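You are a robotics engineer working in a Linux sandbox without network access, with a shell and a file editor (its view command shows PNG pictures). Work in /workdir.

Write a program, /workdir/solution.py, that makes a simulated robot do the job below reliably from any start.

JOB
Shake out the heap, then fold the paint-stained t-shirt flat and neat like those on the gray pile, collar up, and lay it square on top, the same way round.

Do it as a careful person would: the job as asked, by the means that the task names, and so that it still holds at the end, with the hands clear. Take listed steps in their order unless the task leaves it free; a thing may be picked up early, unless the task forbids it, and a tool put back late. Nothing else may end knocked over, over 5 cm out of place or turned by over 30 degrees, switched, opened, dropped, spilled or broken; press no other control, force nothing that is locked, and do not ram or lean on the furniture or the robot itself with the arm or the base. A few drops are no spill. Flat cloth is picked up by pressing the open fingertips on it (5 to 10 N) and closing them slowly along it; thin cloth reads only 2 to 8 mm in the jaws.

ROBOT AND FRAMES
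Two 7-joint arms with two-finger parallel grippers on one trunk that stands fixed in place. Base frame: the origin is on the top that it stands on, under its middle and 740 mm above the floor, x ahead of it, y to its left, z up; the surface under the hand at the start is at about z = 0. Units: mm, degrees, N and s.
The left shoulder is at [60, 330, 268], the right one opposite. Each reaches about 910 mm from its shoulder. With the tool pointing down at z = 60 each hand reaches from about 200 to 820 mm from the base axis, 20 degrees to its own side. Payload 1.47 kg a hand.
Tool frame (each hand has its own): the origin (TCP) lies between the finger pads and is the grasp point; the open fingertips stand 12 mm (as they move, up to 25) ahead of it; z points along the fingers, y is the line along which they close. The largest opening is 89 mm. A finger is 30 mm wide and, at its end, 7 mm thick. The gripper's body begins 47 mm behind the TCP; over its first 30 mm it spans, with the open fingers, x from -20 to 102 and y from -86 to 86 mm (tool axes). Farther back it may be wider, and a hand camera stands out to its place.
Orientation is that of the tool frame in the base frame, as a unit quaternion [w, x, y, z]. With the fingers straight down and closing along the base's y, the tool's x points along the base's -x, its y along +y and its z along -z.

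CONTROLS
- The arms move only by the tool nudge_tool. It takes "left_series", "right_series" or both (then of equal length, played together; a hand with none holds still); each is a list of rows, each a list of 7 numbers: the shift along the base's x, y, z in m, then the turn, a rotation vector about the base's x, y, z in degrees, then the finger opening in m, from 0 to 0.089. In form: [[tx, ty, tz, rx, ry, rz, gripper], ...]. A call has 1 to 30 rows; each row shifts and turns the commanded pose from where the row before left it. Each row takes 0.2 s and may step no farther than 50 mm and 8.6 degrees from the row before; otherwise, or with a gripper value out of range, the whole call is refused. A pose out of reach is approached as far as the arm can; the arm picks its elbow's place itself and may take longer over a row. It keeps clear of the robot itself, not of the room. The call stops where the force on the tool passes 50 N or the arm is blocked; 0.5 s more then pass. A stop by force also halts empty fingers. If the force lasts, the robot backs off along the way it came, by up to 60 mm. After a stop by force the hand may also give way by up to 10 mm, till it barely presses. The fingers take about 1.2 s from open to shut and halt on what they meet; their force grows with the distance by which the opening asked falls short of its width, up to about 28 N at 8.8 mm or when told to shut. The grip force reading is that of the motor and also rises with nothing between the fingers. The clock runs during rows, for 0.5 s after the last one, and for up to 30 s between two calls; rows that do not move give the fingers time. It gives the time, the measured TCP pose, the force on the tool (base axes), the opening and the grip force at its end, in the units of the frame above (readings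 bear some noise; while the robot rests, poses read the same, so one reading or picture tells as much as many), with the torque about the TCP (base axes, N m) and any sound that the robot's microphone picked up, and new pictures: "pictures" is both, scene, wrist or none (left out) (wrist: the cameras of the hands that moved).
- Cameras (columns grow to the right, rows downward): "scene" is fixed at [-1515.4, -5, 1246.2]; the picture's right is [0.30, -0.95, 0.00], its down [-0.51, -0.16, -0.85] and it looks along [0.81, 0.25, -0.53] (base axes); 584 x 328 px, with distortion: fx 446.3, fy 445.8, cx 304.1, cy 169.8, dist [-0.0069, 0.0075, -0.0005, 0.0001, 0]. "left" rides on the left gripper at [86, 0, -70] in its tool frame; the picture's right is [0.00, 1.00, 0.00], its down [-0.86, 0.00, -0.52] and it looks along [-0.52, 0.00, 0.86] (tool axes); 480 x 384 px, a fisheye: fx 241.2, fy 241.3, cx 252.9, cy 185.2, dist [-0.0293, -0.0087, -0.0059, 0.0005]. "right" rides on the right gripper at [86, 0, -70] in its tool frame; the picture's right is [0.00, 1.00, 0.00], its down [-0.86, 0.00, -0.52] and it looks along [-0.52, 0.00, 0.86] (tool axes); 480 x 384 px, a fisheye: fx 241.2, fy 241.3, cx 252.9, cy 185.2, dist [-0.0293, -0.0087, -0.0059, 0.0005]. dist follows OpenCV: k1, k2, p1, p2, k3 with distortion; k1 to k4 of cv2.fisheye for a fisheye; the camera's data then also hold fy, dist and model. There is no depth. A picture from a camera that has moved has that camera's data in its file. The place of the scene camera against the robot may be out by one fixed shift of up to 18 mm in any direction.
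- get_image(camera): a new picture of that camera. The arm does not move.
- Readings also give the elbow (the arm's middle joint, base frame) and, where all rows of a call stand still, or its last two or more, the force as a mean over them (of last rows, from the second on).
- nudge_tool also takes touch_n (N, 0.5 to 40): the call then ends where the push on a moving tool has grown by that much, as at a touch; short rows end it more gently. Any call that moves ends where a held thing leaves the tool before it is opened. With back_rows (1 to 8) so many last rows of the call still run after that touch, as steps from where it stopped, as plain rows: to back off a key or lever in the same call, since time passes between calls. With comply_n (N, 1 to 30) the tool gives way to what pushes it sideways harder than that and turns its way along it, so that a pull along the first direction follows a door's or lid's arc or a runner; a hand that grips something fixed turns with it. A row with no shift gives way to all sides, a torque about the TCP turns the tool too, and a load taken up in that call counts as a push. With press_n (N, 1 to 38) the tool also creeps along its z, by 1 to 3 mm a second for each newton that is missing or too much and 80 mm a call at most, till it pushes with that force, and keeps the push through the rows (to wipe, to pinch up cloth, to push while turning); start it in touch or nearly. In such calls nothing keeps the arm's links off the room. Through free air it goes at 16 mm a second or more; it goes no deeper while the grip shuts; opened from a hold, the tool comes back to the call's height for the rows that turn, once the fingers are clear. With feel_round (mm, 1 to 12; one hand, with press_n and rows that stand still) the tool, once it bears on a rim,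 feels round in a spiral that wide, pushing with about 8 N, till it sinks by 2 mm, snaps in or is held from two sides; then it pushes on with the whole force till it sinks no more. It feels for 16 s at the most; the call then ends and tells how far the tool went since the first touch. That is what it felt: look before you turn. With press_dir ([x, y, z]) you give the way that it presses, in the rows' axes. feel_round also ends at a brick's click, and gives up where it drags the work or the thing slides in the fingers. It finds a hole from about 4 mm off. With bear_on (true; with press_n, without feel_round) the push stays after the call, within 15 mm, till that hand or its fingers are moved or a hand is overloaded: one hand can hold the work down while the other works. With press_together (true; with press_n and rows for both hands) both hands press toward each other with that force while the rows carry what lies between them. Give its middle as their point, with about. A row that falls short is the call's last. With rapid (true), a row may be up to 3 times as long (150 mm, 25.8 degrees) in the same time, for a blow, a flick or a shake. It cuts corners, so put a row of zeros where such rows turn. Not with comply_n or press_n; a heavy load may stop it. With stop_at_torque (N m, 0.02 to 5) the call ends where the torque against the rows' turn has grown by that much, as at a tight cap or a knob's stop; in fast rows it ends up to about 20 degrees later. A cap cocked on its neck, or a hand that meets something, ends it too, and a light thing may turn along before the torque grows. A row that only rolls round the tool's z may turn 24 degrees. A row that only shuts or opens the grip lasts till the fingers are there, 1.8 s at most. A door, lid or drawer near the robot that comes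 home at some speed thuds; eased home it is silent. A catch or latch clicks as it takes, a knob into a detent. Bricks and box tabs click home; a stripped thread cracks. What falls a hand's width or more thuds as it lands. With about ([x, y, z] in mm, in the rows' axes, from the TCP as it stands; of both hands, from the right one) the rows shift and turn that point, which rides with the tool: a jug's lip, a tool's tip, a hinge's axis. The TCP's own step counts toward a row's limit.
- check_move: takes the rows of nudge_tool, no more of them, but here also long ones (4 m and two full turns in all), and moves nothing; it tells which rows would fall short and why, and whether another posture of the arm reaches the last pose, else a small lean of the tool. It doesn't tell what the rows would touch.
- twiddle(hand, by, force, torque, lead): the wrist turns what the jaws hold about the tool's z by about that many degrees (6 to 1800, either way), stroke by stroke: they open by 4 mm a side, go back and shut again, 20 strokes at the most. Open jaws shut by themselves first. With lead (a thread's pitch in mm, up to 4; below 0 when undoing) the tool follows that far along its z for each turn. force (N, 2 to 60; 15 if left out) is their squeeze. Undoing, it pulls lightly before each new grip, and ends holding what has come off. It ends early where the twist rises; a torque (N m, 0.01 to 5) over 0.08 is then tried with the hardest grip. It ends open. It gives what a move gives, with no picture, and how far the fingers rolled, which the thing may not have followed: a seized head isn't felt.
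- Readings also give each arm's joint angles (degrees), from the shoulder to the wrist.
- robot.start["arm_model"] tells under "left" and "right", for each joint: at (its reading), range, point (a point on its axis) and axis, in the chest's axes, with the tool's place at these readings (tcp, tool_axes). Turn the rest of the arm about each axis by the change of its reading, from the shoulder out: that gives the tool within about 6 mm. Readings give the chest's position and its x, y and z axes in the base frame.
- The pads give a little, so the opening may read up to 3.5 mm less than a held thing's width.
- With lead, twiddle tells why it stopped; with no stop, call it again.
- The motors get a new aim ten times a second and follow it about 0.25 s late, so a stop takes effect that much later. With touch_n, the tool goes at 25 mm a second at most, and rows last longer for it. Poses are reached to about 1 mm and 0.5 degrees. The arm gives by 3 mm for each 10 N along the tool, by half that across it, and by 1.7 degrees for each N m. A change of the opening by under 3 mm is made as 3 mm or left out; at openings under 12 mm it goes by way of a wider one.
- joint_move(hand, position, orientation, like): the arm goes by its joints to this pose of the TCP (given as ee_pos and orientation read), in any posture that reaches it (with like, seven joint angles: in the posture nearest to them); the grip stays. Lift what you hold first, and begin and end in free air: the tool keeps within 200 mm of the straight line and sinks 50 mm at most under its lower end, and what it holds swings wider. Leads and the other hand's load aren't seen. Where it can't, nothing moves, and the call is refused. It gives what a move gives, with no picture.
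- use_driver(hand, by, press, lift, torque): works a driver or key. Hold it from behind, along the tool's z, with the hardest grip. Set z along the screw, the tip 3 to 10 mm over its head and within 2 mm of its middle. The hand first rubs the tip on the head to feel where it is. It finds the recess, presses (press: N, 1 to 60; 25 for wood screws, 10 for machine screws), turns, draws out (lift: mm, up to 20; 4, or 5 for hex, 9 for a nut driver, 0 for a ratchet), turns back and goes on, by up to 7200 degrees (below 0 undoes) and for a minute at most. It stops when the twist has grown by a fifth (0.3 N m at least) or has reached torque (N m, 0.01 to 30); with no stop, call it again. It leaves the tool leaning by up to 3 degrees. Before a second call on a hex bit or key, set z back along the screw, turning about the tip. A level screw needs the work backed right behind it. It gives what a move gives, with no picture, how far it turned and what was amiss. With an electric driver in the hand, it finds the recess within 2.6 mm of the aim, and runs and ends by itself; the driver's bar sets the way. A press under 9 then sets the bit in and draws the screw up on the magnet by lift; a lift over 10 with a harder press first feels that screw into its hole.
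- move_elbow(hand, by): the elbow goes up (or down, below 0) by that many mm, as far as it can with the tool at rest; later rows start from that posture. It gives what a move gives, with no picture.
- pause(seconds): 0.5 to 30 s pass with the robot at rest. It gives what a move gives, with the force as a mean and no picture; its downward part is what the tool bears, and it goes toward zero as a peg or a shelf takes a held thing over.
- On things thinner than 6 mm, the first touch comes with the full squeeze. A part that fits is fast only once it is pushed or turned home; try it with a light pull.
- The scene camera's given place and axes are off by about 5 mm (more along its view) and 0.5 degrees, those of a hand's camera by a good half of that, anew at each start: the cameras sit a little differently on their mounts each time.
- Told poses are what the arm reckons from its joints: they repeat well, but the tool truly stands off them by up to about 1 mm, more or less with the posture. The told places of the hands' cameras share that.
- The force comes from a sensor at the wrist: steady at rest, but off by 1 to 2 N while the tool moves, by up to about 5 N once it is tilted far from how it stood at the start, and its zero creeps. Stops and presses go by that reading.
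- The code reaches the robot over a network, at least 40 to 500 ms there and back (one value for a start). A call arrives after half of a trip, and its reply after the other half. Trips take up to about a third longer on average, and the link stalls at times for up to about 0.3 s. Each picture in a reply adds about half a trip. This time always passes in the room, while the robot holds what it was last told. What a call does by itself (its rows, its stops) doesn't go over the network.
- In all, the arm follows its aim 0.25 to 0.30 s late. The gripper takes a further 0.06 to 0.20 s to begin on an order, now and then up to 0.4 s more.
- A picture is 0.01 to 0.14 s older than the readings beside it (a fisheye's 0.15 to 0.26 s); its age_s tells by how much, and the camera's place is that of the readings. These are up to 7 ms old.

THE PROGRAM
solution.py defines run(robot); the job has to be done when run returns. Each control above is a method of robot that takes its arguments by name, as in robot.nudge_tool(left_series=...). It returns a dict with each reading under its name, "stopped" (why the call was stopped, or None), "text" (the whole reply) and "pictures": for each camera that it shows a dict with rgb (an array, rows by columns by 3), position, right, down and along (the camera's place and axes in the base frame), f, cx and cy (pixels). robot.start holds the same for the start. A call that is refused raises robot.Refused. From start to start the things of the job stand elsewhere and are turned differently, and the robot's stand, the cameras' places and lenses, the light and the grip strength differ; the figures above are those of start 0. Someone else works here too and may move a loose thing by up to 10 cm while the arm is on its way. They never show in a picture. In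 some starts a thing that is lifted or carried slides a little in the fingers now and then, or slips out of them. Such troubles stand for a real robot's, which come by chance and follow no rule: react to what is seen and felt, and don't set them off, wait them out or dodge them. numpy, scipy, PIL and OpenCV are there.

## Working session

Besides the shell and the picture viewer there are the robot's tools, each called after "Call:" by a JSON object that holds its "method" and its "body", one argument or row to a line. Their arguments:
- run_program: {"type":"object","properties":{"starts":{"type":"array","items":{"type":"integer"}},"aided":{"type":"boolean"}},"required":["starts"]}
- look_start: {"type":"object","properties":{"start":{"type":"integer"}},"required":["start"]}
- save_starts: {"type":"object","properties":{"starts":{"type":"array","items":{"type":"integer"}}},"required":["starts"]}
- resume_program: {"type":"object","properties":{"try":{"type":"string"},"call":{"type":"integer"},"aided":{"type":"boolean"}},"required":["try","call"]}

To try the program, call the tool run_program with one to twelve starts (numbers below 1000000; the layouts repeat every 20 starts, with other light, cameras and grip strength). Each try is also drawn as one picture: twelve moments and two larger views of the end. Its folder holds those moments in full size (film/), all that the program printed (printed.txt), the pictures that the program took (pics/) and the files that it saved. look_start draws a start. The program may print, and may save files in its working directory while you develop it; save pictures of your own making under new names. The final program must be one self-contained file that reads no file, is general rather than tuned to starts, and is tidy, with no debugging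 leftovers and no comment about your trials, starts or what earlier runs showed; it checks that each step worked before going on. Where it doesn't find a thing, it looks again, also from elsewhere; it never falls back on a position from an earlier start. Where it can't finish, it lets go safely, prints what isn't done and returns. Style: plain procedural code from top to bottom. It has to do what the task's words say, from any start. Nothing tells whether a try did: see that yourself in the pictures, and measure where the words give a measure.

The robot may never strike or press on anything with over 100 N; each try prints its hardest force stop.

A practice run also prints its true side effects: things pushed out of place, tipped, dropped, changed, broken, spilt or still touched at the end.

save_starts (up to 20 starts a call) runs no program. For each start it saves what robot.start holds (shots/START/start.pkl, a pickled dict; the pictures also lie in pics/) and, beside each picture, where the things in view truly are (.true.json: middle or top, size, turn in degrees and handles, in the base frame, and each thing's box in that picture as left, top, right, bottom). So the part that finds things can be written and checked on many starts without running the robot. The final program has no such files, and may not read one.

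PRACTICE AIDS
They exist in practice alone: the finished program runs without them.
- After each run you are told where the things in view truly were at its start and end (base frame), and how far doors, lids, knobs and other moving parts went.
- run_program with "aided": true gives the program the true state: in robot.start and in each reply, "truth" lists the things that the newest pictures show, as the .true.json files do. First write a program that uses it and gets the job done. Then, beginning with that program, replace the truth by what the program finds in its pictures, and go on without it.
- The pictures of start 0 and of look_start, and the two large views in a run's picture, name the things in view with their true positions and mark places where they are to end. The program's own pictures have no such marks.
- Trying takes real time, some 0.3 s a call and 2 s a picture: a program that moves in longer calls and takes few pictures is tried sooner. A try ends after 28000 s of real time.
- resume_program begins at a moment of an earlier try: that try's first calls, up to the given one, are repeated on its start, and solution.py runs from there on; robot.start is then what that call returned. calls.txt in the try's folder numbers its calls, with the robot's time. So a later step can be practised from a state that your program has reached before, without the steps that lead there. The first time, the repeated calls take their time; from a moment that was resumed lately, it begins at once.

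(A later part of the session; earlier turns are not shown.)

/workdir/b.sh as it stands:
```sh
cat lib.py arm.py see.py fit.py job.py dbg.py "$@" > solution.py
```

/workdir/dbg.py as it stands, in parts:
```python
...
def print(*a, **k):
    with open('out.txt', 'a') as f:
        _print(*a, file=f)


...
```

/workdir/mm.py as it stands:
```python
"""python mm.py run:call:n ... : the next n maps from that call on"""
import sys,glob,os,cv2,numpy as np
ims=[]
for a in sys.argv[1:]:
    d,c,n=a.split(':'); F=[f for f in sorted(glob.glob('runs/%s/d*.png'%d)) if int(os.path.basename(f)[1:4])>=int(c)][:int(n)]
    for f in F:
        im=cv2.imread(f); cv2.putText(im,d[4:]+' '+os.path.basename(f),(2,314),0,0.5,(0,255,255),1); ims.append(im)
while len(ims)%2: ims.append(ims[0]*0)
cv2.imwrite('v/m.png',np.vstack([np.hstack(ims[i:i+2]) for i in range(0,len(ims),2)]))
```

```bash
cd /workdir; for s in 025_start64 025_start65 025_start70 025_start75 025_start77 026_start88 026_start99 026_start82 026_start83 026_start90 026_start91 026_start95; do echo == $s; grep -B8 -m1 "^hanging" runs/$s/out.txt | grep -E "strip|waist|swivel|hanging" | cut -c1-330; done
```

```text
== 025_start64
   strip [ 455. -415.   94.] [-130.0, -131.0, -132.0, -132.0, -131.0, -130.0, -129.0, -126.0, -126.0, -127.0, -126.0, -127.0, -125.0, -124.0, -123.0] [132.0, nan, 129.0, 126.0, 125.0, 126.0, 126.0, 127.0, 124.0, 123.0, 121.0, 122.0, 123.0, 124.0, 125.0] 251.5 [13.0, 13.0, 12.0, 12.0, 13.0] [691.0, 688.0, 686.0, 687.0, 692.0] 244
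waist #89 t=209.9 wall=3810 | l [511, -93, -3] w=7.6 ff=15 F=[-6.3, 17.5, 15.0] | r [355, -103, -3] w=7.3 ff=20 F=[5.4, -19.6, 26.3]
hanging #91 t=217.3 wall=3972 | l [261, 507, 418] w=7.3 ff=15 F=[-0.7, -1.3, -0.3] | r [253, 351, 418] w=6.4 ff=18 F=[0.0, 1.1, -0.7]
== 025_start65
   strip [ 460. -422.   94.] [-128.0, -129.0, -130.0, -130.0, -131.0, -128.0, -125.0, -124.0, -124.0, -129.0, -130.0, -129.0, -127.0, -122.0, -119.0] [136.0, nan, 133.0, 134.0, 133.0, 134.0, 134.0, 135.0, 124.0, 125.0, 123.0, 126.0, 125.0, 128.0, 127.0] 257.0 [12.0, 13.0, 13.0, 12.0, 12.0] [683.0, 678.0, 674.0, 675.0, 677.0] 250
waist #102 t=228.4 wall=4120 | l [528, -98, -3] w=7.7 ff=12 F=[-0.6, 0.5, 11.7] | r [344, -112, -3] w=7.2 ff=25 F=[0.4, 0.2, 15.1]
hanging #104 t=236.0 wall=4278 | l [227, 537, 418] w=7.2 ff=10 F=[0.3, -1.1, -0.4] | r [241, 354, 418] w=7.2 ff=25 F=[-1.0, -1.3, -2.5]
== 025_start70
   swivel right 4 [ 0. 21.] joint j1 -6 err 1.0
   strip [ 454. -419.   93.] [-126.0, -126.0, -126.0, -128.0, -129.0, -130.0, -131.0, -130.0, -130.0, -125.0, -124.0, -123.0, -123.0, -122.0, -121.0] [130.0, nan, 127.0, 126.0, 127.0, 126.0, 126.0, 125.0, 130.0, 129.0, 128.0, 128.0, 129.0, 130.0, 131.0] 254.0 [4.0, 5.0, 8.0, 9.0, 7.0] [680.0, 679.0, 678.0, 681.0, 686.0] 2572.0
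waist #104 t=215.7 wall=3969 | l [528, -97, -3] w=8.0 ff=17 F=[0.3, -0.7, 10.2] | r [344, -107, -3] w=7.2 ff=17 F=[-1.0, 1.1, 18.2]
hanging #106 t=224.1 wall=4223 | l [230, 524, 418] w=6.8 ff=15 F=[0.2, -1.3, -0.3] | r [282, 348, 418] w=6.5 ff=16 F=[-0.5, 1.0, -0.8]
== 025_start75
   strip [ 474. -426.   95.] [-112.0, -113.0, -112.0, -112.0, -115.0, -116.0, -117.0, -116.0, -118.0, -117.0, -116.0, -115.0, -115.0, -112.0, -109.0] [148.0, 146.0, 143.0, 142.0, 143.0, 142.0, 142.0, 141.0, 138.0, 137.0, 138.0, 136.0, 137.0, 142.0, 139.0] 255.0 [-4.0, -4.0, -4.0, -5.0, -3.0] [679.0, 673.0, 672.0, 670.0, 670.0] 2
waist #211 t=434.0 wall=7937 | l [533, -102, -3] w=6.8 ff=23 F=[0.2, 1.1, 9.5] | r [363, -116, -3] w=7.2 ff=24 F=[-0.8, -0.3, 17.8]
hanging #213 t=441.5 wall=8129 | l [238, 514, 418] w=6.4 ff=22 F=[0.4, -0.5, 0.1] | r [271, 347, 418] w=6.0 ff=21 F=[-0.5, 1.3, -1.1]
== 025_start77
   strip [ 466. -412.   95.] [-114.0, -119.0, -120.0, -122.0, -121.0, -120.0, -123.0, -122.0, -124.0, -127.0, -126.0, -127.0, -127.0, -126.0, -127.0] [134.0, nan, 133.0, 132.0, 135.0, 132.0, 130.0, 131.0, 126.0, 127.0, 125.0, 124.0, 125.0, 124.0, 123.0] 252.0 [17.0, 19.0, 21.0, 17.0, 15.0] [690.0, 686.0, 685.0, 685.0, 687.0] 270
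waist #143 t=303.6 wall=5216 | l [529, -87, -3] w=6.5 ff=18 F=[0.3, 0.1, 9.5] | r [346, -104, -3] w=7.5 ff=18 F=[0.5, 0.6, 15.4]
hanging #145 t=311.6 wall=5514 | l [269, 628, 418] w=6.5 ff=17 F=[0.6, -0.6, -1.1] | r [235, 447, 418] w=6.8 ff=17 F=[0.4, 0.0, 0.1]
== 026_start88
   strip [ 463. -420.   94.] [-122.0, -123.0, -124.0, -126.0, -125.0, -124.0, -123.0, -120.0, -120.0, -123.0, -122.0, -121.0, -121.0, -122.0, -121.0] [138.0, 120.0, 137.0, 138.0, 137.0, 138.0, 138.0, 139.0, 134.0, 133.0, 134.0, 132.0, 133.0, 134.0, 135.0] 256.0 [8.0, 8.0, 9.0, 10.0, 10.0] [683.0, 679.0, 678.0, 678.0, 681.0] 2504
waist #88 t=186.2 wall=3201 | l [524, -97, -3] w=7.4 ff=21 F=[-6.7, 19.3, 15.6] | r [358, -108, -3] w=7.0 ff=14 F=[4.3, -19.4, 24.1]
hanging #90 t=194.1 wall=3370 | l [267, 616, 418] w=6.6 ff=19 F=[-0.9, -2.0, -0.1] | r [214, 459, 418] w=6.6 ff=12 F=[0.9, 1.9, -0.9]
== 026_start99
   strip [ 454. -472.   93.] [-128.0, -129.0, -130.0, -128.0, -131.0, -132.0, -129.0, -133.0, -132.0, -129.0, -124.0, -123.0, -121.0, -122.0, -119.0] [128.0, 124.0, nan, 126.0, 125.0, 130.0, 124.0, 125.0, 124.0, 133.0, 132.0, 132.0, 133.0, 134.0, 135.0] 256.0 [-2.0, -1.0, 0.0, 3.0, 2.0] [659.0, 659.0, 672.0, 673.0, 659.0] 2520.0
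waist #106 t=211.3 wall=3531 | l [521, -150, -3] w=8.0 ff=14 F=[-4.3, 14.2, 11.3] | r [355, -159, -3] w=7.2 ff=20 F=[5.2, -20.0, 23.2]
hanging #108 t=219.2 wall=3697 | l [226, 429, 418] w=6.8 ff=12 F=[-0.3, -2.3, 0.1] | r [244, 264, 418] w=6.0 ff=18 F=[-0.1, 2.1, -0.9]
== 026_start82
   swivel right -5 [-6. 27.] joint j1 4
   strip [ 462. -472.   93.] [-122.0, -123.0, -122.0, -124.0, -125.0, -124.0, -121.0, -122.0, -122.0, -121.0, -122.0, -121.0, -121.0, -118.0, -117.0] [138.0, 134.0, 117.0, 134.0, 133.0, 138.0, 134.0, 137.0, 136.0, 137.0, 134.0, 134.0, 137.0, 138.0, 139.0] 258.0 [2.0, 2.0, 3.0, 4.0, 3.0] [659.0, 659.0, 641.0, 659.0, 659.0] 2872.0
waist #104 t=230.3 wall=3874 | l [526, -149, -3] w=7.2 ff=24 F=[-0.9, 1.1, 9.3] | r [360, -159, -3] w=6.8 ff=15 F=[0.3, -3.5, 18.0]
hanging #106 t=237.4 wall=4046 | l [234, 392, 418] w=6.8 ff=22 F=[-0.2, -1.0, -0.3] | r [255, 228, 418] w=6.5 ff=14 F=[-0.1, 1.0, -1.4]
== 026_start83
   swivel right -6 [-12.  28.] joint j1 -3
   strip [ 457. -428.   92.] [-120.0, -121.0, -122.0, -122.0, -125.0, -126.0, -125.0, -126.0, -126.0, -115.0, -114.0, -115.0, -117.0, -116.0, -109.0] [134.0, 122.0, 133.0, 136.0, 135.0, 134.0, 134.0, 137.0, 146.0, 147.0, nan, 148.0, 147.0, 150.0, 149.0] 260.0 [-2.0, 0.0, 1.0, 2.0, 3.0] [668.0, 675.0, 676.0, 680.0, 685.0] 2472.0
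waist #99 t=219.4 wall=3608 | l [528, -107, -3] w=7.1 ff=20 F=[-5.4, 15.8, 14.6] | r [362, -114, -3] w=6.7 ff=23 F=[5.4, -16.8, 19.7]
hanging #101 t=226.9 wall=3771 | l [227, 460, 418] w=6.3 ff=18 F=[0.3, -1.7, -0.2] | r [287, 305, 418] w=6.3 ff=22 F=[-0.4, 1.5, -1.2]
== 026_start90
   strip [ 472. -424.   95.] [-114.0, -117.0, -118.0, -120.0, -119.0, -120.0, -119.0, -118.0, -120.0, -127.0, -126.0, -127.0, -127.0, -126.0, -123.0] [146.0, 144.0, 141.0, 140.0, 139.0, 140.0, 138.0, 139.0, 132.0, 133.0, 130.0, 130.0, 133.0, 134.0, 135.0] 259.0 [8.0, 8.0, 9.0, 9.0, 7.0] [680.0, 674.0, 674.0, 672.0, 675.0] 2404.0
waist #103 t=233.9 wall=3843 | l [525, -100, -3] w=8.0 ff=23 F=[-4.4, 15.4, 14.2] | r [360, -115, -3] w=7.1 ff=22 F=[5.6, -14.2, 19.1]
hanging #105 t=241.5 wall=4034 | l [239, 515, 418] w=7.1 ff=21 F=[1.2, -2.8, -0.5] | r [286, 356, 418] w=6.5 ff=20 F=[-0.9, 3.2, -0.8]
== 026_start91
   strip [ 456. -423.   93.] [-134.0, -133.0, -132.0, -134.0, -131.0, -128.0, -129.0, -130.0, -130.0, -129.0, -126.0, -125.0, -123.0, -120.0, -115.0] [138.0, 126.0, 137.0, 138.0, 137.0, 136.0, 136.0, 139.0, 136.0, 137.0, 140.0, 140.0, 139.0, 142.0, 143.0] 266.0 [4.0, 7.0, 8.0, 7.0, 8.0] [684.0, 676.0, 673.0, 674.0, 677.0] 2620.0
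waist #203 t=382.9 wall=7107 | l [523, -101, -3] w=6.7 ff=23 F=[-4.7, 14.1, 13.4] | r [357, -110, -3] w=7.2 ff=24 F=[4.2, -13.6, 17.8]
hanging #205 t=391.4 wall=7292 | l [255, 609, 418] w=6.5 ff=21 F=[-1.2, -4.1, -0.1] | r [230, 445, 418] w=6.5 ff=22 F=[0.3, 4.1, -1.2]
== 026_start95
   strip [ 459. -424.   94.] [-130.0, -131.0, -132.0, -132.0, -131.0, -128.0, -127.0, -126.0, -126.0, -131.0, -130.0, -129.0, -127.0, -126.0, -125.0] [134.0, 114.0, 135.0, 136.0, 137.0, 138.0, 138.0, 139.0, 134.0, 135.0, 134.0, 134.0, 135.0, 136.0, 137.0] 264.0 [0.0, 1.0, 1.0, 0.0, -1.0] [678.0, 675.0, 672.0, 672.0, 677.0] 2948.
waist #204 t=391.1 wall=6788 | l [522, -101, -3] w=9.2 ff=24 F=[-5.4, 17.3, 14.3] | r [356, -112, -3] w=7.6 ff=22 F=[6.5, -18.3, 21.5]
hanging #206 t=398.2 wall=6955 | l [246, 507, 418] w=7.6 ff=20 F=[0.0, -3.9, -0.5] | r [281, 344, 418] w=7.1 ff=21 F=[-0.6, 3.5, -1.1]
```

```bash
cd /workdir; sed -n '/^def stack/,/^def take_off/p' runs/025_start64/solution.py; python pv6.py runs/025_start{64,65,70,75,77} | cut -c1-200; python - <<'E'
import cv2,numpy as np
a=cv2.imread('v/m.png'); b=cv2.imread('v/m1.png')
h=a.shape[0]//4
ims=[a[k*h:(k+1)*h,:260] for k in range(4)]+[b[:h,:260]]
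cv2.imwrite('v/m.png',np.hstack(ims))
E
```

```text
def stack(fit, breadth):
    """Look for the pile anew and lay the strip on it, folded in half; whether it then lies square."""
    move({'left': over_pile()})
    before = shot('left')
    pile = find_pile(before)
    if pile is not None:
        S['pile'] = pile
    move({'left': stand_at(STAND['left'])})
    half = 84.0
    half = dbg_half()  #D
    pinch_waist(fit, half)
    lay_on_pile(fit, half)
    dbg_log('done')  #D
    dbg_scene()  #D
    return lies_square(before, shot('left'))


def take_off_pile():
64 97 corners [[106, -177], [125, 154], [-120, 158], [-156, -144]] top 94.0 own [[32, -106], [-64, -139], [29, -90], [14, -66], [-21, -171]] []
65 110 corners [[-115, -179], [123, -170], [117, 164], [-126, 153]] top 88.0 own [[86, -129], [-113, -139], [22, -119], [27, -81], [2, -185]] []
70 114 corners [[-155, -160], [125, -163], [110, 154], [-138, 155]] top 91.0 own [[69, -148], [-89, -104], [-34, -144], [15, -88], [12, -181]] []
75 221 corners [[-145, -156], [82, -176], [129, 143], [-124, 155]] top 97.0 own [[28, -106], [-73, -99], [28, -107], [-10, -54], [-31, -172]] []
77 151 corners [[155, -167], [121, 159], [-123, 146], [-141, -155]] top 90.0 own [[107, -126], [-73, -120], [-3, -125], [-3, -113], [17, -187]] []
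```

View /workdir/v/m.png

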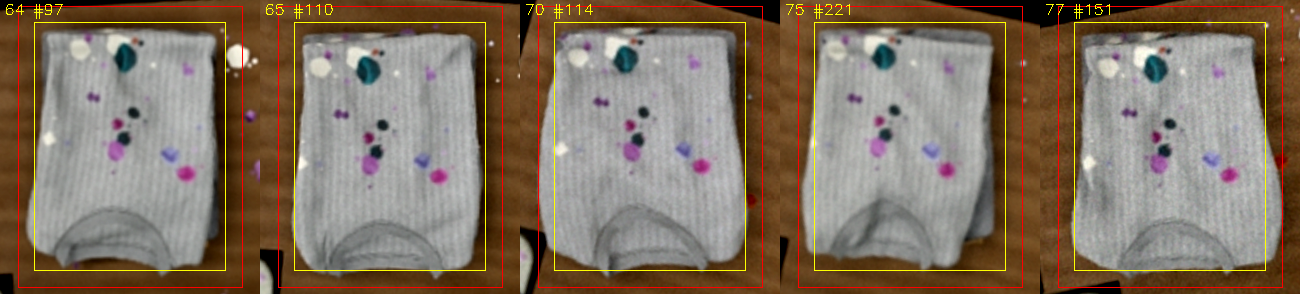

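```bash
cd /workdir; python mm.py 026_start93:86:1 026_start89:77:7 ; grep -n -B12 -A8 "OFF" runs/026_start92/out.txt | cut -c1-210 | head -60; python sm.py runs/026_start89 runs/026_start92
```

```text
57-gap 509 pull 1.0 #86 t=179.0 wall=3113 | l [600, 88, 698] w=4.3 ff=3 F=[1.2, -0.7, -0.1] | r [600, -415, 620] w=3.3 ff=25 F=[-0.2, 1.3, -0.9]
58-gap 516 pull 1.2 #87 t=179.8 wall=3124 | l [600, 95, 698] w=4.3 ff=3 F=[0.9, -0.6, -0.3] | r [600, -415, 620] w=3.3 ff=25 F=[-0.3, 1.5, -0.9]
59-gap 523 pull 1.4 #88 t=180.6 wall=3136 | l [600, 102, 698] w=4.3 ff=4 F=[1.4, -2.0, -0.3] | r [600, -415, 620] w=3.3 ff=25 F=[-0.2, 1.7, -1.0]
60-gap 530 pull 1.8 #89 t=181.4 wall=3149 | l [600, 109, 698] w=4.3 ff=3 F=[1.1, -2.6, -0.4] | r [600, -415, 620] w=3.3 ff=24 F=[-0.1, 2.1, -0.5]
61-   truth #91 [[589, -431, 171], [592, -434, 633], [618, 142, 701], [621, -8, 54], [633, 133, 353]] open 0.09 top 710.0 up
62-   swivel right -4 [ 3. 28.] joint j1 0
63-laid #93 t=188.4 wall=3268 | l [212, 133, 297] w=4.3 ff=2 F=[1.0, -1.1, 0.1] | r [305, -384, 225] w=3.3 ff=25 F=[-0.4, 1.0, -0.2]
64-folded #94 t=191.3 wall=3318 | l [292, 143, 18] w=3.3 ff=25 F=[0.5, -0.9, 0.6] | r [278, -387, 18] w=3.3 ff=24 F=[0.0, 1.0, -0.5]
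65-   truth #96 [[566, -412, 8], [308, -388, 18], [300, 174, 8], [695, 16, -22], [456, 189, 52]] open 0.65 top 54.0 down
66-   ribs 88 1084
67-   flat fit [ 336. -401.   88.] 5700.0 stains 0.0 layout [ 378. -470.   97.]
68-   hem top -2.0 650 2.0
69:   OFF #98 t=199.2 wall=3380 | l [484, 191, -1] w=54.8 ff=0 F=[0.7, -0.2, 3.6] | r [460, -387, -1] w=56.1 ff=0 F=[0.0, 0.0, -0.3]
70-['stops so far: 1, the hardest at 50 N', 'stopped in row 12 (left hand): the force on the tool passed its limit at 50 N (the readings are from after the stop); the commanded pose is now the measured one']
71-A step failed: stopped in row 12 (left hand): the force on the tool passed its limit at 50 N (the readings are from after the stop); the commanded pose is now the measured one
72-   truth #99 [[566, -412, 8], [307, -388, 19], [309, 174, 9], [694, 14, -23], [469, 195, 20]] open 0.65 top 35.0 down
73-   truth #103 [[566, -412, 8], [307, -388, 19], [312, 174, 9], [694, 14, -23], [469, 197, 6]] open 0.65 top 37.0 down
74-pile [440. 362.  -3. 352. 285.]
75-   shut #115 t=220.7 wall=3512 | l [634, 70, 0] w=4.3 ff=24 F=[1.1, -0.5, 3.6] | r [500, -350, 620] w=88.8 ff=0 F=[0.0, -0.1, -0.5]
76-   truth #120 [[393, 136, 32], [343, 86, 1], [431, 155, 1], [467, -390, 1], [425, -120, 39]] open 0.25 top 63.0 up
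77-   shut #122 t=252.9 wall=3782 | l [380, 460, 490] w=88.4 ff=0 F=[0.7, 0.5, 0.3] | r [224, 468, 7] w=26.4 ff=17 F=[-1.3, 0.2, 3.6]
===== runs/026_start89
p#12@17:l36.0 p#16@27:l33.7 p#20@51:l29.5 
 !!A step failed: stopped in row 4 (left hand): the held thing left the tool; the commanded pose is now the measu
 p#34@69:l29.2 p#38@80:l9.2 p#45@101:r6.5 D502 p#55@126:l4.9 G678(1.6) rb48/97 Tl0(far590) p#68@151:l4.3 G504(2.6) HELD [ 332. -432. 94.] 2212.0 5900.0 rb93/718 
  FLAT [ 332. -428. 93.] 12232.0 stains 184.0  hem top 40.0 622 50.0 p#86@193:l4.3/r5.6 G594(2.2) rb100/851 
  FLAT [ 382. -424. 102.] 0.0 stains 0.0  hem top -2.0 657 -1.0 p#102@225:l4.0/r6.8 G643(1.6) TIGHT rb122/226 
  FLAT [ 412. -405. 103.] 17192.0 stains 356.0  hem top 57.0 657 77.0 p#115@252:l4.0/r5.2 G633(2.0) rb101/115 
  FLAT [ 247. -410. 89.] 4248.0 stains 76.0  hem top 32.0 663 60.0 p#135@286:l4.0/r5.9 G643(1.7) rb80/127 
  FLAT [ 106. -402. 76.] 3132.0 stains 80.0  hem top 139.0 650 42.0 p#153@320:l4.3/r6.5 G516(1.5) rb134/47 
  FLAT [ 479. -297. 139.] 11244.0 stains 792.0  
 !!A step failed: the shirt does not lie flat
 p#180@359:l4.3 p#187@382:r2.9 D536 p#195@401:l3.6 G701(2.7) rb0/0 Tl30(far410) p#211@434:l5.9 G597(2.0) rb89/124 Tl0(far616) p#223@456:l3.6 G462(2.1) HELD [ 545. -257. 123.] 10708.0 13208.0 rb35/795 Tl0(far666) p#241@487:l3.6 G600(1.5) rb80/203 Tr0(far552) p#257@514:r5.2 G388(1.7)
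===== runs/026_start92
p#11@15:l5.9 p#18@41:r5.3 D550 p#26@63:l5.6 G712(2.0) rb141/334 Tl0(far582) p#39@87:l4.0 G685(1.9) rb0/235 Tr-50(far618) p#52@110:r4.0 G740(1.0) rb53/24 Tl0(far498) p#65@139:l4.3 G481(1.9) HELD [ 297. -454. 85.] 984.0 6920.0 rb84/312 
  FLAT [ 288. -447. 83.] 7048.0 stains 1044.0  hem top 1.0 615 -1.0 p#82@172:l4.3/r3.6 G530(1.8) rb88/1084 
  FLAT [ 336. -401. 88.] 5700.0 stains 0.0  hem top -2.0 650 2.0 
 !!A step failed: stopped in row 12 (left hand): the force on the tool passed its limit at 50 N (the readings are
 p#115@220:l4.3 p#122@252:r26.4 p#126@263:r5.9 D288 p#135@289:r4.3 D560 p#143@307:l2.0 G677(1.6) rb127/218 Tl0(far604) p#155@335:l5.0 G571(2.3) rb7/503 Tr-50(far636) p#168@358:r5.6 G666(1.9) rb41/127 Tl0(far520) p#183@387:l4.3 G522(1.7) rb109/29 Tr0(far452) p#197@416:r7.6 G344(1.6) rb3/729 Tl85(far590) p#209@440:l2.3 G603(2.4) rb127/143 Tr0(far470) p#226@468:r6.3 G498(2.8) rb125/132 Tl0(far636) p#239@493:l4.0 G447(2.3) rb128/59 Tl0(far492)
```

View /workdir/v/m.png

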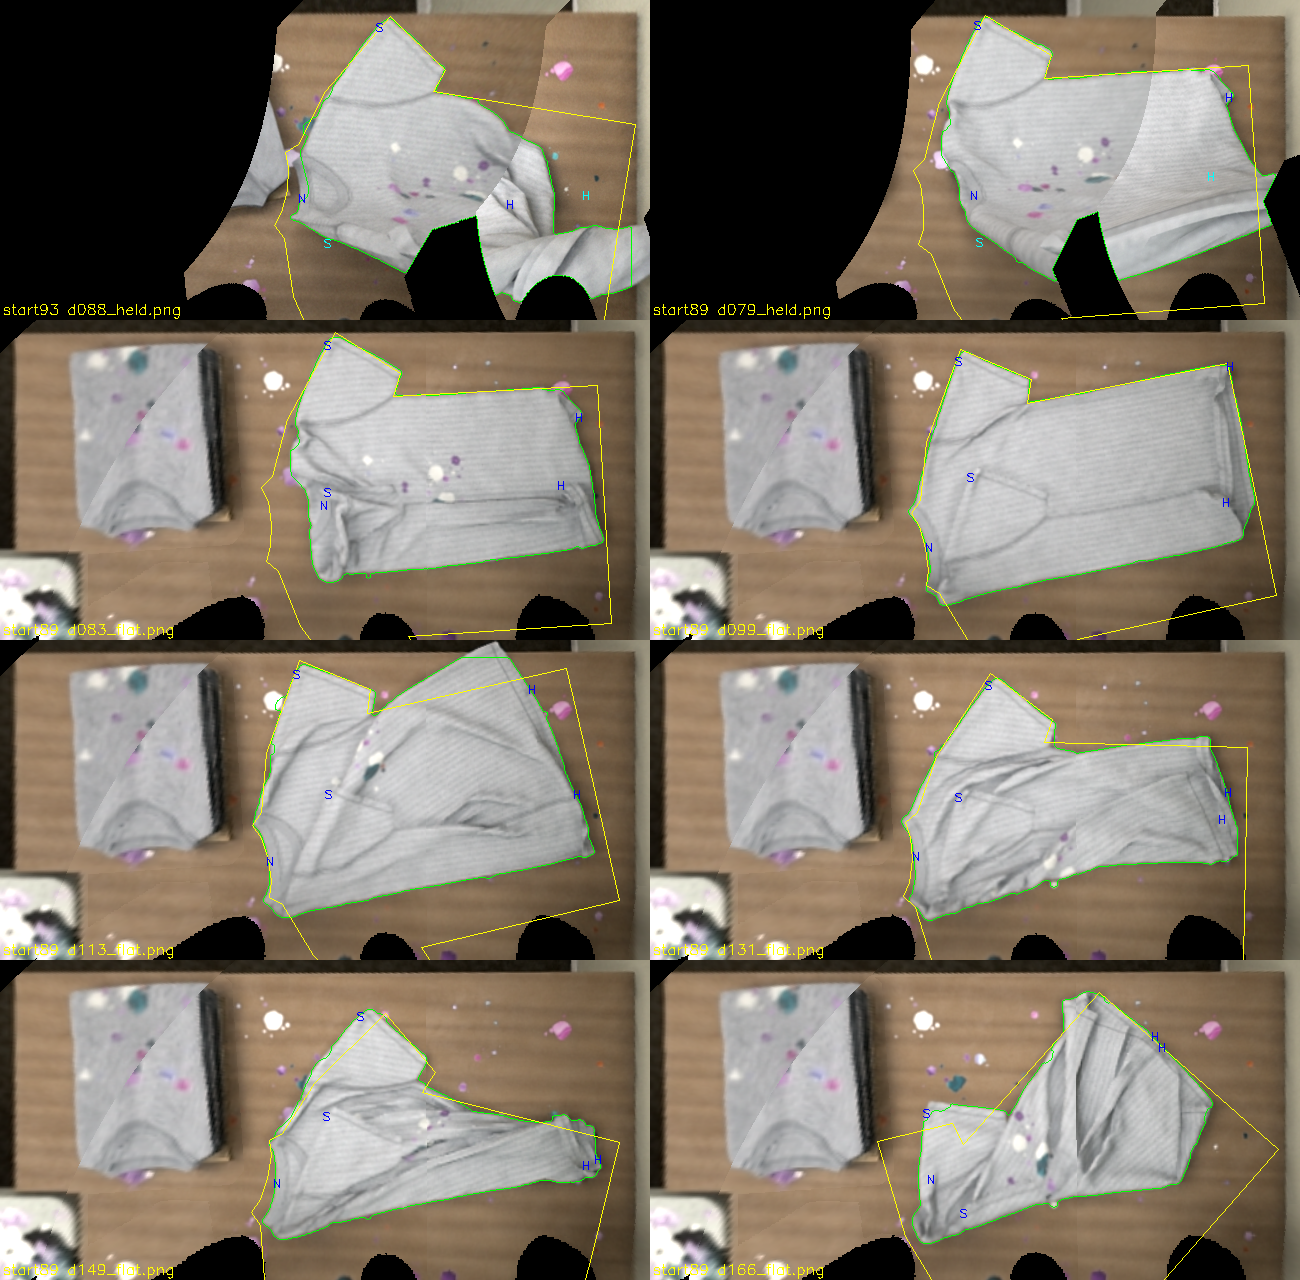

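```bash
cd /workdir; cat > t17.py <<'E'
import sys,re,numpy as np
for d in sys.argv[1:]:
    kind=None; out=[]
    for l in open(d+'/out.txt'):
        if 'held fit' in l: kind='V'
        elif l.startswith('folded') and kind!='V': kind='C'
        elif 'flat fit' in l:
            n=[float(x) for x in re.findall(r'-?\d+\.?\d*',l)]
            out.append('%s[dx%d dy%d da%d am%d st%d]'%(kind or 'L',n[0]-n[5],n[1]-n[6],n[2]-n[7],n[3],n[4])); kind=None; ly=n[6]
        elif 'hem top' in l: out.append('h'+'/'.join(x.split('.')[0] for x in l.split()[2:]))
        elif 'shut' in l and out and out[-1][0]=='h': out.append('w'+'/'.join(re.findall(r'w=([\d.]+)',l)))
        elif '   strip' in l: out.append('STRIP\n      ')
        elif 'failed' in l and out: out.append('FAIL\n      ')
    if out: print(d[5:],ly,' '.join(out))
E
python t17.py runs/026_start* runs/025_start*
```

```text
026_start80 -430.0 V[dx-62 dy0 da-5 am14996 st780] h69/626/57 w4.2/4.6 L[dx-38 dy61 da-1 am848 st100] h4/650/-24 w3.4/3.4
026_start82 -470.0 V[dx-66 dy35 da-9 am2024 st1160] h23/650/29 w4.6/4.9 L[dx-11 dy5 da-4 am0 st0] h-2/650/-5 w4.6/4.2 L[dx-10 dy-4 da-3 am0 st1240] h-3/650/0 w4.6/6.5 STRIP
       V[dx-76 dy24 da-9 am4652 st0] h1/650/8 w0.0/5.3 L[dx-85 dy2 da-10 am3384 st0] h25/650/32 w4.6/6.8
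026_start83 -435.3749764 V[dx-46 dy67 da-4 am2924 st772] h6/629/0 w5.7/5.2 L[dx-24 dy7 da-3 am0 st0] h-2/656/1 w4.0/4.8 L[dx-23 dy15 da-1 am0 st1236] h-5/659/1 w6.3/6.1 STRIP
      
026_start88 -430.0 V[dx-52 dy-1 da-4 am2256 st0] h14/627/20 w3.9/3.9 L[dx-2 dy30 da1 am0 st1140] h-1/653/-3 w3.5/3.9 STRIP
       V[dx-55 dy-9 da-7 am5904 st1116] h19/629/18 w4.7/4.3 L[dx-7 dy24 da0 am0 st0] h-3/661/-7 w3.9/3.9 L[dx-23 dy12 da-1 am0 st1104] h-5/659/-5
026_start89 -430.0 V[dx-80 dy2 da-8 am12232 st184] h40/622/50 w4.3/5.6 L[dx-30 dy6 da1 am0 st0] h-2/657/-1 w4.0/6.8 L[dx0 dy25 da2 am17192 st356] h57/657/77 w4.0/5.2 L[dx-165 dy20 da-12 am4248 st76] h32/663/60 w4.0/5.9 L[dx-306 dy28 da-25 am3132 st80] h139/650/42 w4.3/6.5 L[dx67 dy133 da38 am11244 st792] FAIL
      
026_start90 -430.0 V[dx-84 dy15 da-8 am4256 st144] h4/628/8 w4.8/3.6 L[dx-13 dy12 da-1 am0 st0] h-4/659/-3 w4.4/5.6 L[dx-21 dy10 da0 am0 st1028] h-7/660/0 w4.4/6.0 STRIP
      
026_start91 -430.0 V[dx-146 dy29 da-17 am7448 st912] h8/625/9 w5.5/4.8 L[dx-11 dy13 da-2 am0 st0] h1/658/-3 w4.8/5.3 L[dx-11 dy17 da1 am0 st1152] h-3/665/2 w4.3/4.1 STRIP
      
026_start92 -470.0 V[dx-90 dy23 da-14 am7048 st1044] h1/615/-1 w4.3/3.6 C[dx-42 dy69 da-9 am5700 st0] h-2/650/2 FAIL
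      
026_start95 -430.0 V[dx-140 dy10 da-16 am6632 st196] h3/650/-4 w3.2/4.1 L[dx0 dy3 da-3 am112 st0] h-3/667/-4 w4.3/4.1 L[dx-8 dy19 da0 am0 st1312] h-11/662/-6 w3.6/4.3 STRIP
      
026_start99 -470.0 V[dx-91 dy38 da-9 am808 st132] h7/624/9 w4.5/4.5 L[dx-37 dy3 da-3 am0 st0] h-6/658/-2 w4.0/7.2 L[dx-36 dy21 da-2 am0 st1100] h-8/650/1 w4.0/6.0 STRIP
      
025_start62 -470.0 V[dx-69 dy28 da-10 am48 st1152] h2/651 w3.4/4.2 FAIL
       V[dx-83 dy-30 da-10 am12364 st0] h79/647 w4.2/6.1 L[dx-9 dy28 da1 am252 st1152] h-2/651 FAIL
      
025_start64 -434.1500595 V[dx-95 dy6 da-10 am3048 st0] h12/639 w3.6/6.7 L[dx-9 dy21 da0 am0 st1152] h-4/659 w5.3/6.4 STRIP
      
025_start65 -430.0 V[dx-61 dy-11 da-6 am7080 st652] h29/638 w4.1/4.1 L[dx4 dy40 da3 am0 st0] h1/656 w4.3/5.3 L[dx-12 dy16 da1 am0 st992] h0/656 w4.1/4.1 STRIP
       V[dx-91 dy-87 da-12 am17020 st1236] FAIL
      
025_start70 -430.0 V[dx-97 dy23 da-9 am3732 st136] h1/634 w5.2/4.0 L[dx-25 dy12 da-3 am0 st0] h-2/654 w5.2/6.8 L[dx-27 dy23 da-2 am0 st1044] h-5/657 w4.5/4.5 STRIP
       V[dx-78 dy-34 da-13 am14372 st0] h73/634 w4.0/7.5 L[dx-29 dy17 da-4 am132 st1044] h-2/654
025_start74 -430.0 V[dx-88 dy-19 da-9 am7016 st876] h25/638 w5.3/3.1 L[dx-20 dy49 da0 am10304 st0] h18/655 w4.3/4.0 L[dx-176 dy21 da-13 am2896 st704] h5/660 w4.0/5.3 STRIP
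       L[dx-119 dy0 da-3 am17688 st120] FAIL
       FAIL
       FAIL
       FAIL
       FAIL
       FAIL
       FAIL
       FAIL
       FAIL
       FAIL
      
025_start75 -430.0 V[dx-100 dy24 da-12 am10024 st792] h-1/622 w6.0/3.6 L[dx0 dy13 da2 am0 st0] h-8/664 w3.6/3.6 L[dx-4 dy18 da1 am0 st1196] h-8/662 w4.8/4.0 STRIP
      
025_start77 -430.0 V[dx-154 dy-25 da-15 am12668 st132] h76/638 w4.1/6.5 L[dx-7 dy31 da1 am0 st0] h1/657 w4.1/4.1 L[dx-23 dy14 da0 am0 st1108] h-2/658 w4.4/4.1 STRIP
      
025_start78 -430.0 V[dx-152 dy18 da-18 am7984 st768] h19/614 w4.5/2.9 C[dx-20 dy17 da-2 am13512 st0] h78/657 w4.8/3.8 FAIL
       FAIL
      
```

```bash
cd /workdir; sed -n 28,40p runs/026_start88/calls.txt | cut -c1-250; ls runs/026_start88/pics | head -12; cat runs/026_start88/pics/00[3]*.json | head -c 900; echo; cat fall.sh f5.py f3.py; cat fake.py | head -120
```

```text
28 66.6 s nudge_tool
29 67.5 s nudge_tool
30 68.4 s nudge_tool
31 71.1 s nudge_tool
32 71.2 s get_image
33 74.5 s nudge_tool
34 74.6 s get_image
35 74.8 s get_image
36 79.0 s nudge_tool
37 79.2 s get_image
38 83.8 s nudge_tool
39 85.9 s nudge_tool
40 90.5 s nudge_tool
000_left.json
000_left.png
000_right.json
000_right.png
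000_scene.json
000_scene.png
002_left.json
002_left.png
003_right.json
003_right.png
007_left.json
007_left.png
{"position": [466.5, -100.7, 587.0], "right": [-0.0012, -1.0, 0.0027], "down": [-0.9453, 0.0021, 0.3262], "along": [-0.3262, -0.0021, -0.9453], "f": 241.2, "cx": 252.9, "cy": 185.2, "fy": 241.3, "dist": [-0.0293, -0.0087, -0.0059, 0.0005], "model": "fisheye", "age_s": 0.236}
# sh fall.sh script starts... : runs the fake on these piles
f=$1; shift; sh b.sh dry.py
export OMP_NUM_THREADS=1 OPENBLAS_NUM_THREADS=1
echo "$@" | tr ' ' '\n' | xargs -P 2 -I{} sh -c "timeout 200 python $f {} > tmp/f_{}.txt 2>&1"
for s in "$@"; do echo == $s; tail -30 tmp/f_$s.txt | cut -c1-170; done
import fake, numpy as np, sys, json
sol=fake.load(); S=sol.S; st=int(sys.argv[1])
F=fake.Fake(sol,st)
T=json.load(open('shots/%d/pics/000_scene.true.json'%st))['things']; t=max((t for t in T if 'folded' in t['name']),key=lambda t:t['centre'][2])
sol.begin(F)
sol.dry_setup(dict(tips=[(360,60),(440,130),(470,20),(450,140),(600,50),(580,-100),(590,-280),(620,-80),(600,150)],ribs=[None,None,3,45,15]+[102]*9,stains=[900,0]),[*t['centre'][:2],t['yaw']-90,366,286])
sol.move({'left': sol.stand_at((400,330,490)), 'right': sol.stand_at((400, -100, 490))})
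F.say=True if len(sys.argv)>2 else 2
sol.dbg_log=lambda t='':None
fe=iter([400]+[600]*4+[400]+[600]*99); sol.far_end=lambda v:next(fe)
tauts=iter([650,450,650,700,400,500]); sp=sol.spread_and_shake
def sp2(): F.taut=next(tauts); sp()
sol.spread_and_shake=sp2
ds=iter([300,500]); do=sol.draw_out
def do2(): do(); return next(ds)
sol.draw_out=do2
lo=iter([False,True]); sol.lies_open=lambda v:next(lo)
sol.shake_out()
print('T',F.t)
import fake, numpy as np, sys, json
sol=fake.load(); S=sol.S; st=int(sys.argv[1])
F=fake.Fake(sol,st)
T=json.load(open('shots/%d/pics/000_scene.true.json'%st))['things']; t=max((t for t in T if 'folded' in t['name']),key=lambda t:t['centre'][2])
sol.begin(F); a=t['yaw']-90
sol.dry_setup(dict(ribs=[100]*9),[*(t['centre'][:2]+12*sol.unit(a)),a,353,283])
F.say=False; sol.dbg_log=lambda t='':None
sol.print=lambda *a,**k: print(*a) if 'TIGHT' in str(a[0]) or 'short' in str(a[0]) or 'joint' in str(a) else None
sol.move({h: sol.stand_at(sol.STAND[h]) for h in sol.HANDS})
F.say=True if len(sys.argv)>2 else 2
F.taut=645; fit=sol.fold_sides()
print('square',sol.stack(fit))
sol.holds=lambda h:h=='left'; sol.take_off_pile(); sol.put_down(); sol.move({'left': sol.stand_at((400, 330, 490)), 'right': sol.stand_at((400, -100, 490))})
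"""Kinematic stand-in: runs rows through my IK model and reports misses and clearances."""
import pickle, numpy as np, importlib, sys
from scipy.spatial.transform import Rotation as Rot
def seg(a,b,c,d):
    t=np.linspace(0,1,12)[:,None]
    return np.linalg.norm((a+(b-a)*t)[:,None]-(c+(d-c)*t)[None],axis=2).min()
class Fake:
    class Refused(Exception): pass
    def __init__(s,sol,start=0):
        s.sol=sol; s.start=pickle.load(open('/workdir/shots/%d/start.pkl'%start,'rb')); s.t=0
        s.q={h:np.array(s.start[h+'_joint angles'],float) for h in sol.HANDS}
        s.p={h:np.array(s.start[h+'_ee_pos'],float) for h in sol.HANDS}
        s.R={h:Rot.from_quat(np.roll(s.start[h+'_orientation'],-1)) for h in sol.HANDS}
        s.w={h:89. for h in sol.HANDS}; s.say=True; s.taut=470
    def ik(s,h,n=8):
        sol=s.sol; q=s.q[h]; lo,hi=sol.S['arms'][h]['range'].T; Rm=s.R[h].as_matrix()
        for _ in range(n):
            c,T,P,A=sol.chain(h,q)
            e=np.r_[s.p[h]-c,300*Rot.from_matrix(Rm@T.T).as_rotvec()]
            if np.linalg.norm(e)<0.3: break
            J=np.vstack([np.cross(A,c-P).T,300*A.T]); en=e*min(1,50/np.linalg.norm(e))
            for k in range(2):
                dq=np.degrees(J.T@np.linalg.solve(J@J.T+400*np.eye(6),en))
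                bad=(q+dq<lo)|(q+dq>hi)
                if not bad.any(): break
                J[:,bad]=0
            q=np.clip(q+dq,lo,hi)
        v=np.abs(q-s.q[h]).max(); s.q[h]=q
        return np.linalg.norm(e),v
    def limbs(s,h):
        c,T,P,A=s.sol.chain(h,s.q[h]); z=T[:,2]; x=T[:,0]; y=T[:,1]; o=35+s.w[h]*.4
        return [(P[0],P[3],60),(P[3],P[4],60),(P[3]+115*A[3]*s.sol.SIDE[h],P[4],38),(P[4],P[6],50),(P[6],c-90*z,45),(c-70*z-o*y,c-70*z+o*y,22),(c-70*z,c-70*z+80*x,28),(c-50*z,c+10*z,15+s.w[h]/2)]
    def reply(s):
        r=dict(t=s.t,stopped=None,text='',pictures={})
        for h in s.q:
            c,T,P,A=s.sol.chain(h,s.q[h]); ok=np.linalg.norm(c-s.p[h])<3
            r.update({h+'_ee_pos':(s.p[h] if ok else c).tolist(),h+'_orientation':np.roll(s.R[h].as_quat(),1).tolist(),h+'_joint angles':s.q[h].tolist(),h+'_gripper_width':max(s.w[h],4.3),h+'_finger_force':0,h+'_wrist_force':[0,max(0,0.2*(np.linalg.norm(s.p['left']-s.p['right'])-s.taut)),0],h+'_elbow':P[3].tolist()})
        return r
    def nudge_tool(s,left_series=None,right_series=None,**k):
        ser={h:v for h,v in (('left',left_series),('right',right_series)) if v}
        n=len(list(ser.values())[0]); miss={h:0 for h in ser}; sp={h:0 for h in ser}; arms=wall=mast=base=cramp=j7=1e9; which=()
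        for i in range(n):
            for h,v in ser.items():
                q0=s.q[h]
                for sub in range(4):
                    s.p[h]=s.p[h]+np.array(v[i][:3])*250; s.R[h]=Rot.from_rotvec(np.array(v[i][3:6])/4,degrees=True)*s.R[h]; s.w[h]=v[i][6]*1000
                    e,dv=s.ik(h)
                miss[h]=max(miss[h],e); sp[h]=max(sp[h],np.abs(s.q[h]-q0).max())
            L,R=s.limbs('left'),s.limbs('right')
            cramp=min(cramp,*[np.linalg.norm(l[0][0]-l[1][1]) for l in (L,R)]); j7=min(j7,*[175-abs(s.q[h][6]) for h in s.q])
            arms,which=min((arms,which),min((seg(a,b,c,d)-r1-r2,(i,j)) for i,(a,b,r1) in enumerate(L) for j,(c,d,r2) in enumerate(R)))
            wall=min(wall,min(min(a[1],b[1])-r+500+18 for a,b,r in R[:3]),min(min(a[1],b[1])-r+500 for a,b,r in R[3:]+L[3:]))
            mast=min(mast,min(seg(a,b,*s.sol.MAST)-r-22 for a,b,r in L+R))
            base=min(base,min(seg(a,b,np.array([60,y,0]),np.array([60,y,290]))-r-65 for a,b,r in L[3:]+R[3:] for y in (330,-330)))
        s.t+=n*.2+.7
        if s.say==True or (s.say and (max(miss.values())>3 or min(arms,wall,mast,base,cramp-205,j7+7)<10)): print('t=%.1f rows=%d'%(s.t,n),*['%s %s miss=%.0f v=%.0f'%(h[0],np.round(s.p[h]).astype(int).tolist(),miss[h],sp[h]) for h in ser],which,'arms=%.0f wall=%.0f mast=%.0f base=%.0f cramp=%.0f j7=%.0f'%(arms,wall,mast,base,cramp,j7), '  <<<<' if max(miss.values())>3 or min(arms,wall,mast,base,cramp-205,j7+7)<10 else '')
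        return s.reply()
    def joint_move(s,hand,like,**k):
        s.q[hand]=np.array(like); s.ik(hand); s.t+=1.5; return s.reply()
    def move_elbow(s,hand,by):
        sol=s.sol; Z=lambda q:sol.chain(hand,q)[2][3][2]; z=Z(s.q[hand])+by
        go=lambda w:sol.follow(hand,s.q[hand][None],s.p[hand],s.R[hand].as_matrix(),np.array([w*.7]))[0][0]
        way=max((1,-1),key=lambda w:Z(go(w))*np.sign(by))
        for _ in range(300):
            if (Z(s.q[hand])-z)*np.sign(by)>=0: break
            n=go(way)
            if (Z(n)-Z(s.q[hand]))*np.sign(by)<0: break
            s.q[hand]=n
        s.t+=1.5; return s.reply()
def load():
    import solution as sol
    sol.dbg_keep=lambda r:None; sol.dbg_log=lambda t='':print('   --',t); sol.print=print
    return sol
```

```bash
cd /workdir; sed -n '/shut #102/,/shut #115/p' runs/026_start89/out.txt | cut -c1-200; python sc.py 026_start89:108 026_start89:109 026_start89:107 2>&1 | tail -2; cat sc.py
```

```text
   shut #102 t=225.7 wall=4102 | l [373, 217, -1] w=4.0 ff=20 F=[0.5, -1.2, 6.6] | r [498, -379, -1] w=6.8 ff=6 F=[-0.1, 0.0, 7.7]
gap 608 pull 0.1 #104 t=230.6 wall=4200 | l [600, 223, 620] w=4.0 ff=20 F=[-0.5, -1.5, -1.4] | r [600, -385, 620] w=5.2 ff=2 F=[0.1, 0.2, -0.5]
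gap 622 pull 0.2 #105 t=231.5 wall=4211 | l [600, 237, 620] w=4.0 ff=20 F=[-0.8, -1.4, -1.5] | r [600, -385, 620] w=5.2 ff=2 F=[0.2, 0.3, -0.6]
gap 636 pull 1.0 #106 t=232.3 wall=4221 | l [600, 251, 620] w=4.0 ff=20 F=[-0.7, -2.3, -1.4] | r [600, -385, 620] w=5.2 ff=3 F=[0.1, 1.1, -0.6]
gap 643 pull 1.6 #107 t=233.2 wall=4231 | l [600, 258, 620] w=4.0 ff=20 F=[-0.9, -3.1, -1.2] | r [600, -385, 620] w=5.2 ff=2 F=[0.1, 1.7, -0.6]
   truth #109 [[633, -347, 519], [593, -287, 283], [553, 158, 164], [648, 155, 417], [599, 280, 518]] open 0.16 top 634.0 down
laid #110 t=240.5 wall=4339 | l [177, 199, 12] w=4.0 ff=20 F=[1.6, -0.2, 3.6] | r [299, -432, 12] w=3.6 ff=20 F=[0.2, 0.7, 0.2]
   TIGHT right [8. 8.] [ 299. -432.   12.  101.  -15.  -14.    0.] [ 430. -270.  480.    0.   12.    0.   89.]
   truth #112 [[392, -372, 5], [601, -282, 2], [631, 188, 1], [392, 124, 5], [258, 241, 2]] open 0.72 top 33.0 up
   ribs 122 226
   flat fit [ 412. -405.  103.] 17192.0 stains 356.0 layout [ 412. -430.  101.]
   hem top 57.0 657 77.0
   shut #115 t=252.5 wall=4463 | l [390, 235, -1] w=4.0 ff=20 F=[-0.3, -1.1, 9.2] | r [514, -301, -1] w=5.2 ff=14 F=[-0.8, -1.2, 8.0]
                               ~~~~~~~~~^^^
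ValueError: 108 is not in list
"""python sc.py run:call ... : scene pictures of those calls"""
import sys,json,glob,os,cv2,numpy as np
ims=[]
for a in sys.argv[1:]:
    d,c=a.split(':'); d='runs/'+d; c=int(c); log=[json.loads(l) for l in open(d+'/log.jsonl')]
    ent=[e['call'] for e in log if e['call']>0 and e['shots']==['scene']]; F=[f for f in sorted(glob.glob(d+'/pics/*scene.png')) if not os.path.basename(f).startswith('000')]
    if len(F)>len(ent)+1: F=F[len(F)-len(ent):]
    im=cv2.resize(cv2.imread(F[ent.index(c)]),(640,360)); cv2.putText(im,a,(4,16),0,0.55,(0,255,255),1); ims.append(im)
while len(ims)%2: ims.append(ims[0]*0)
cv2.imwrite('v/m.png',np.vstack([np.hstack(ims[i:i+2]) for i in range(0,len(ims),2)]))
```

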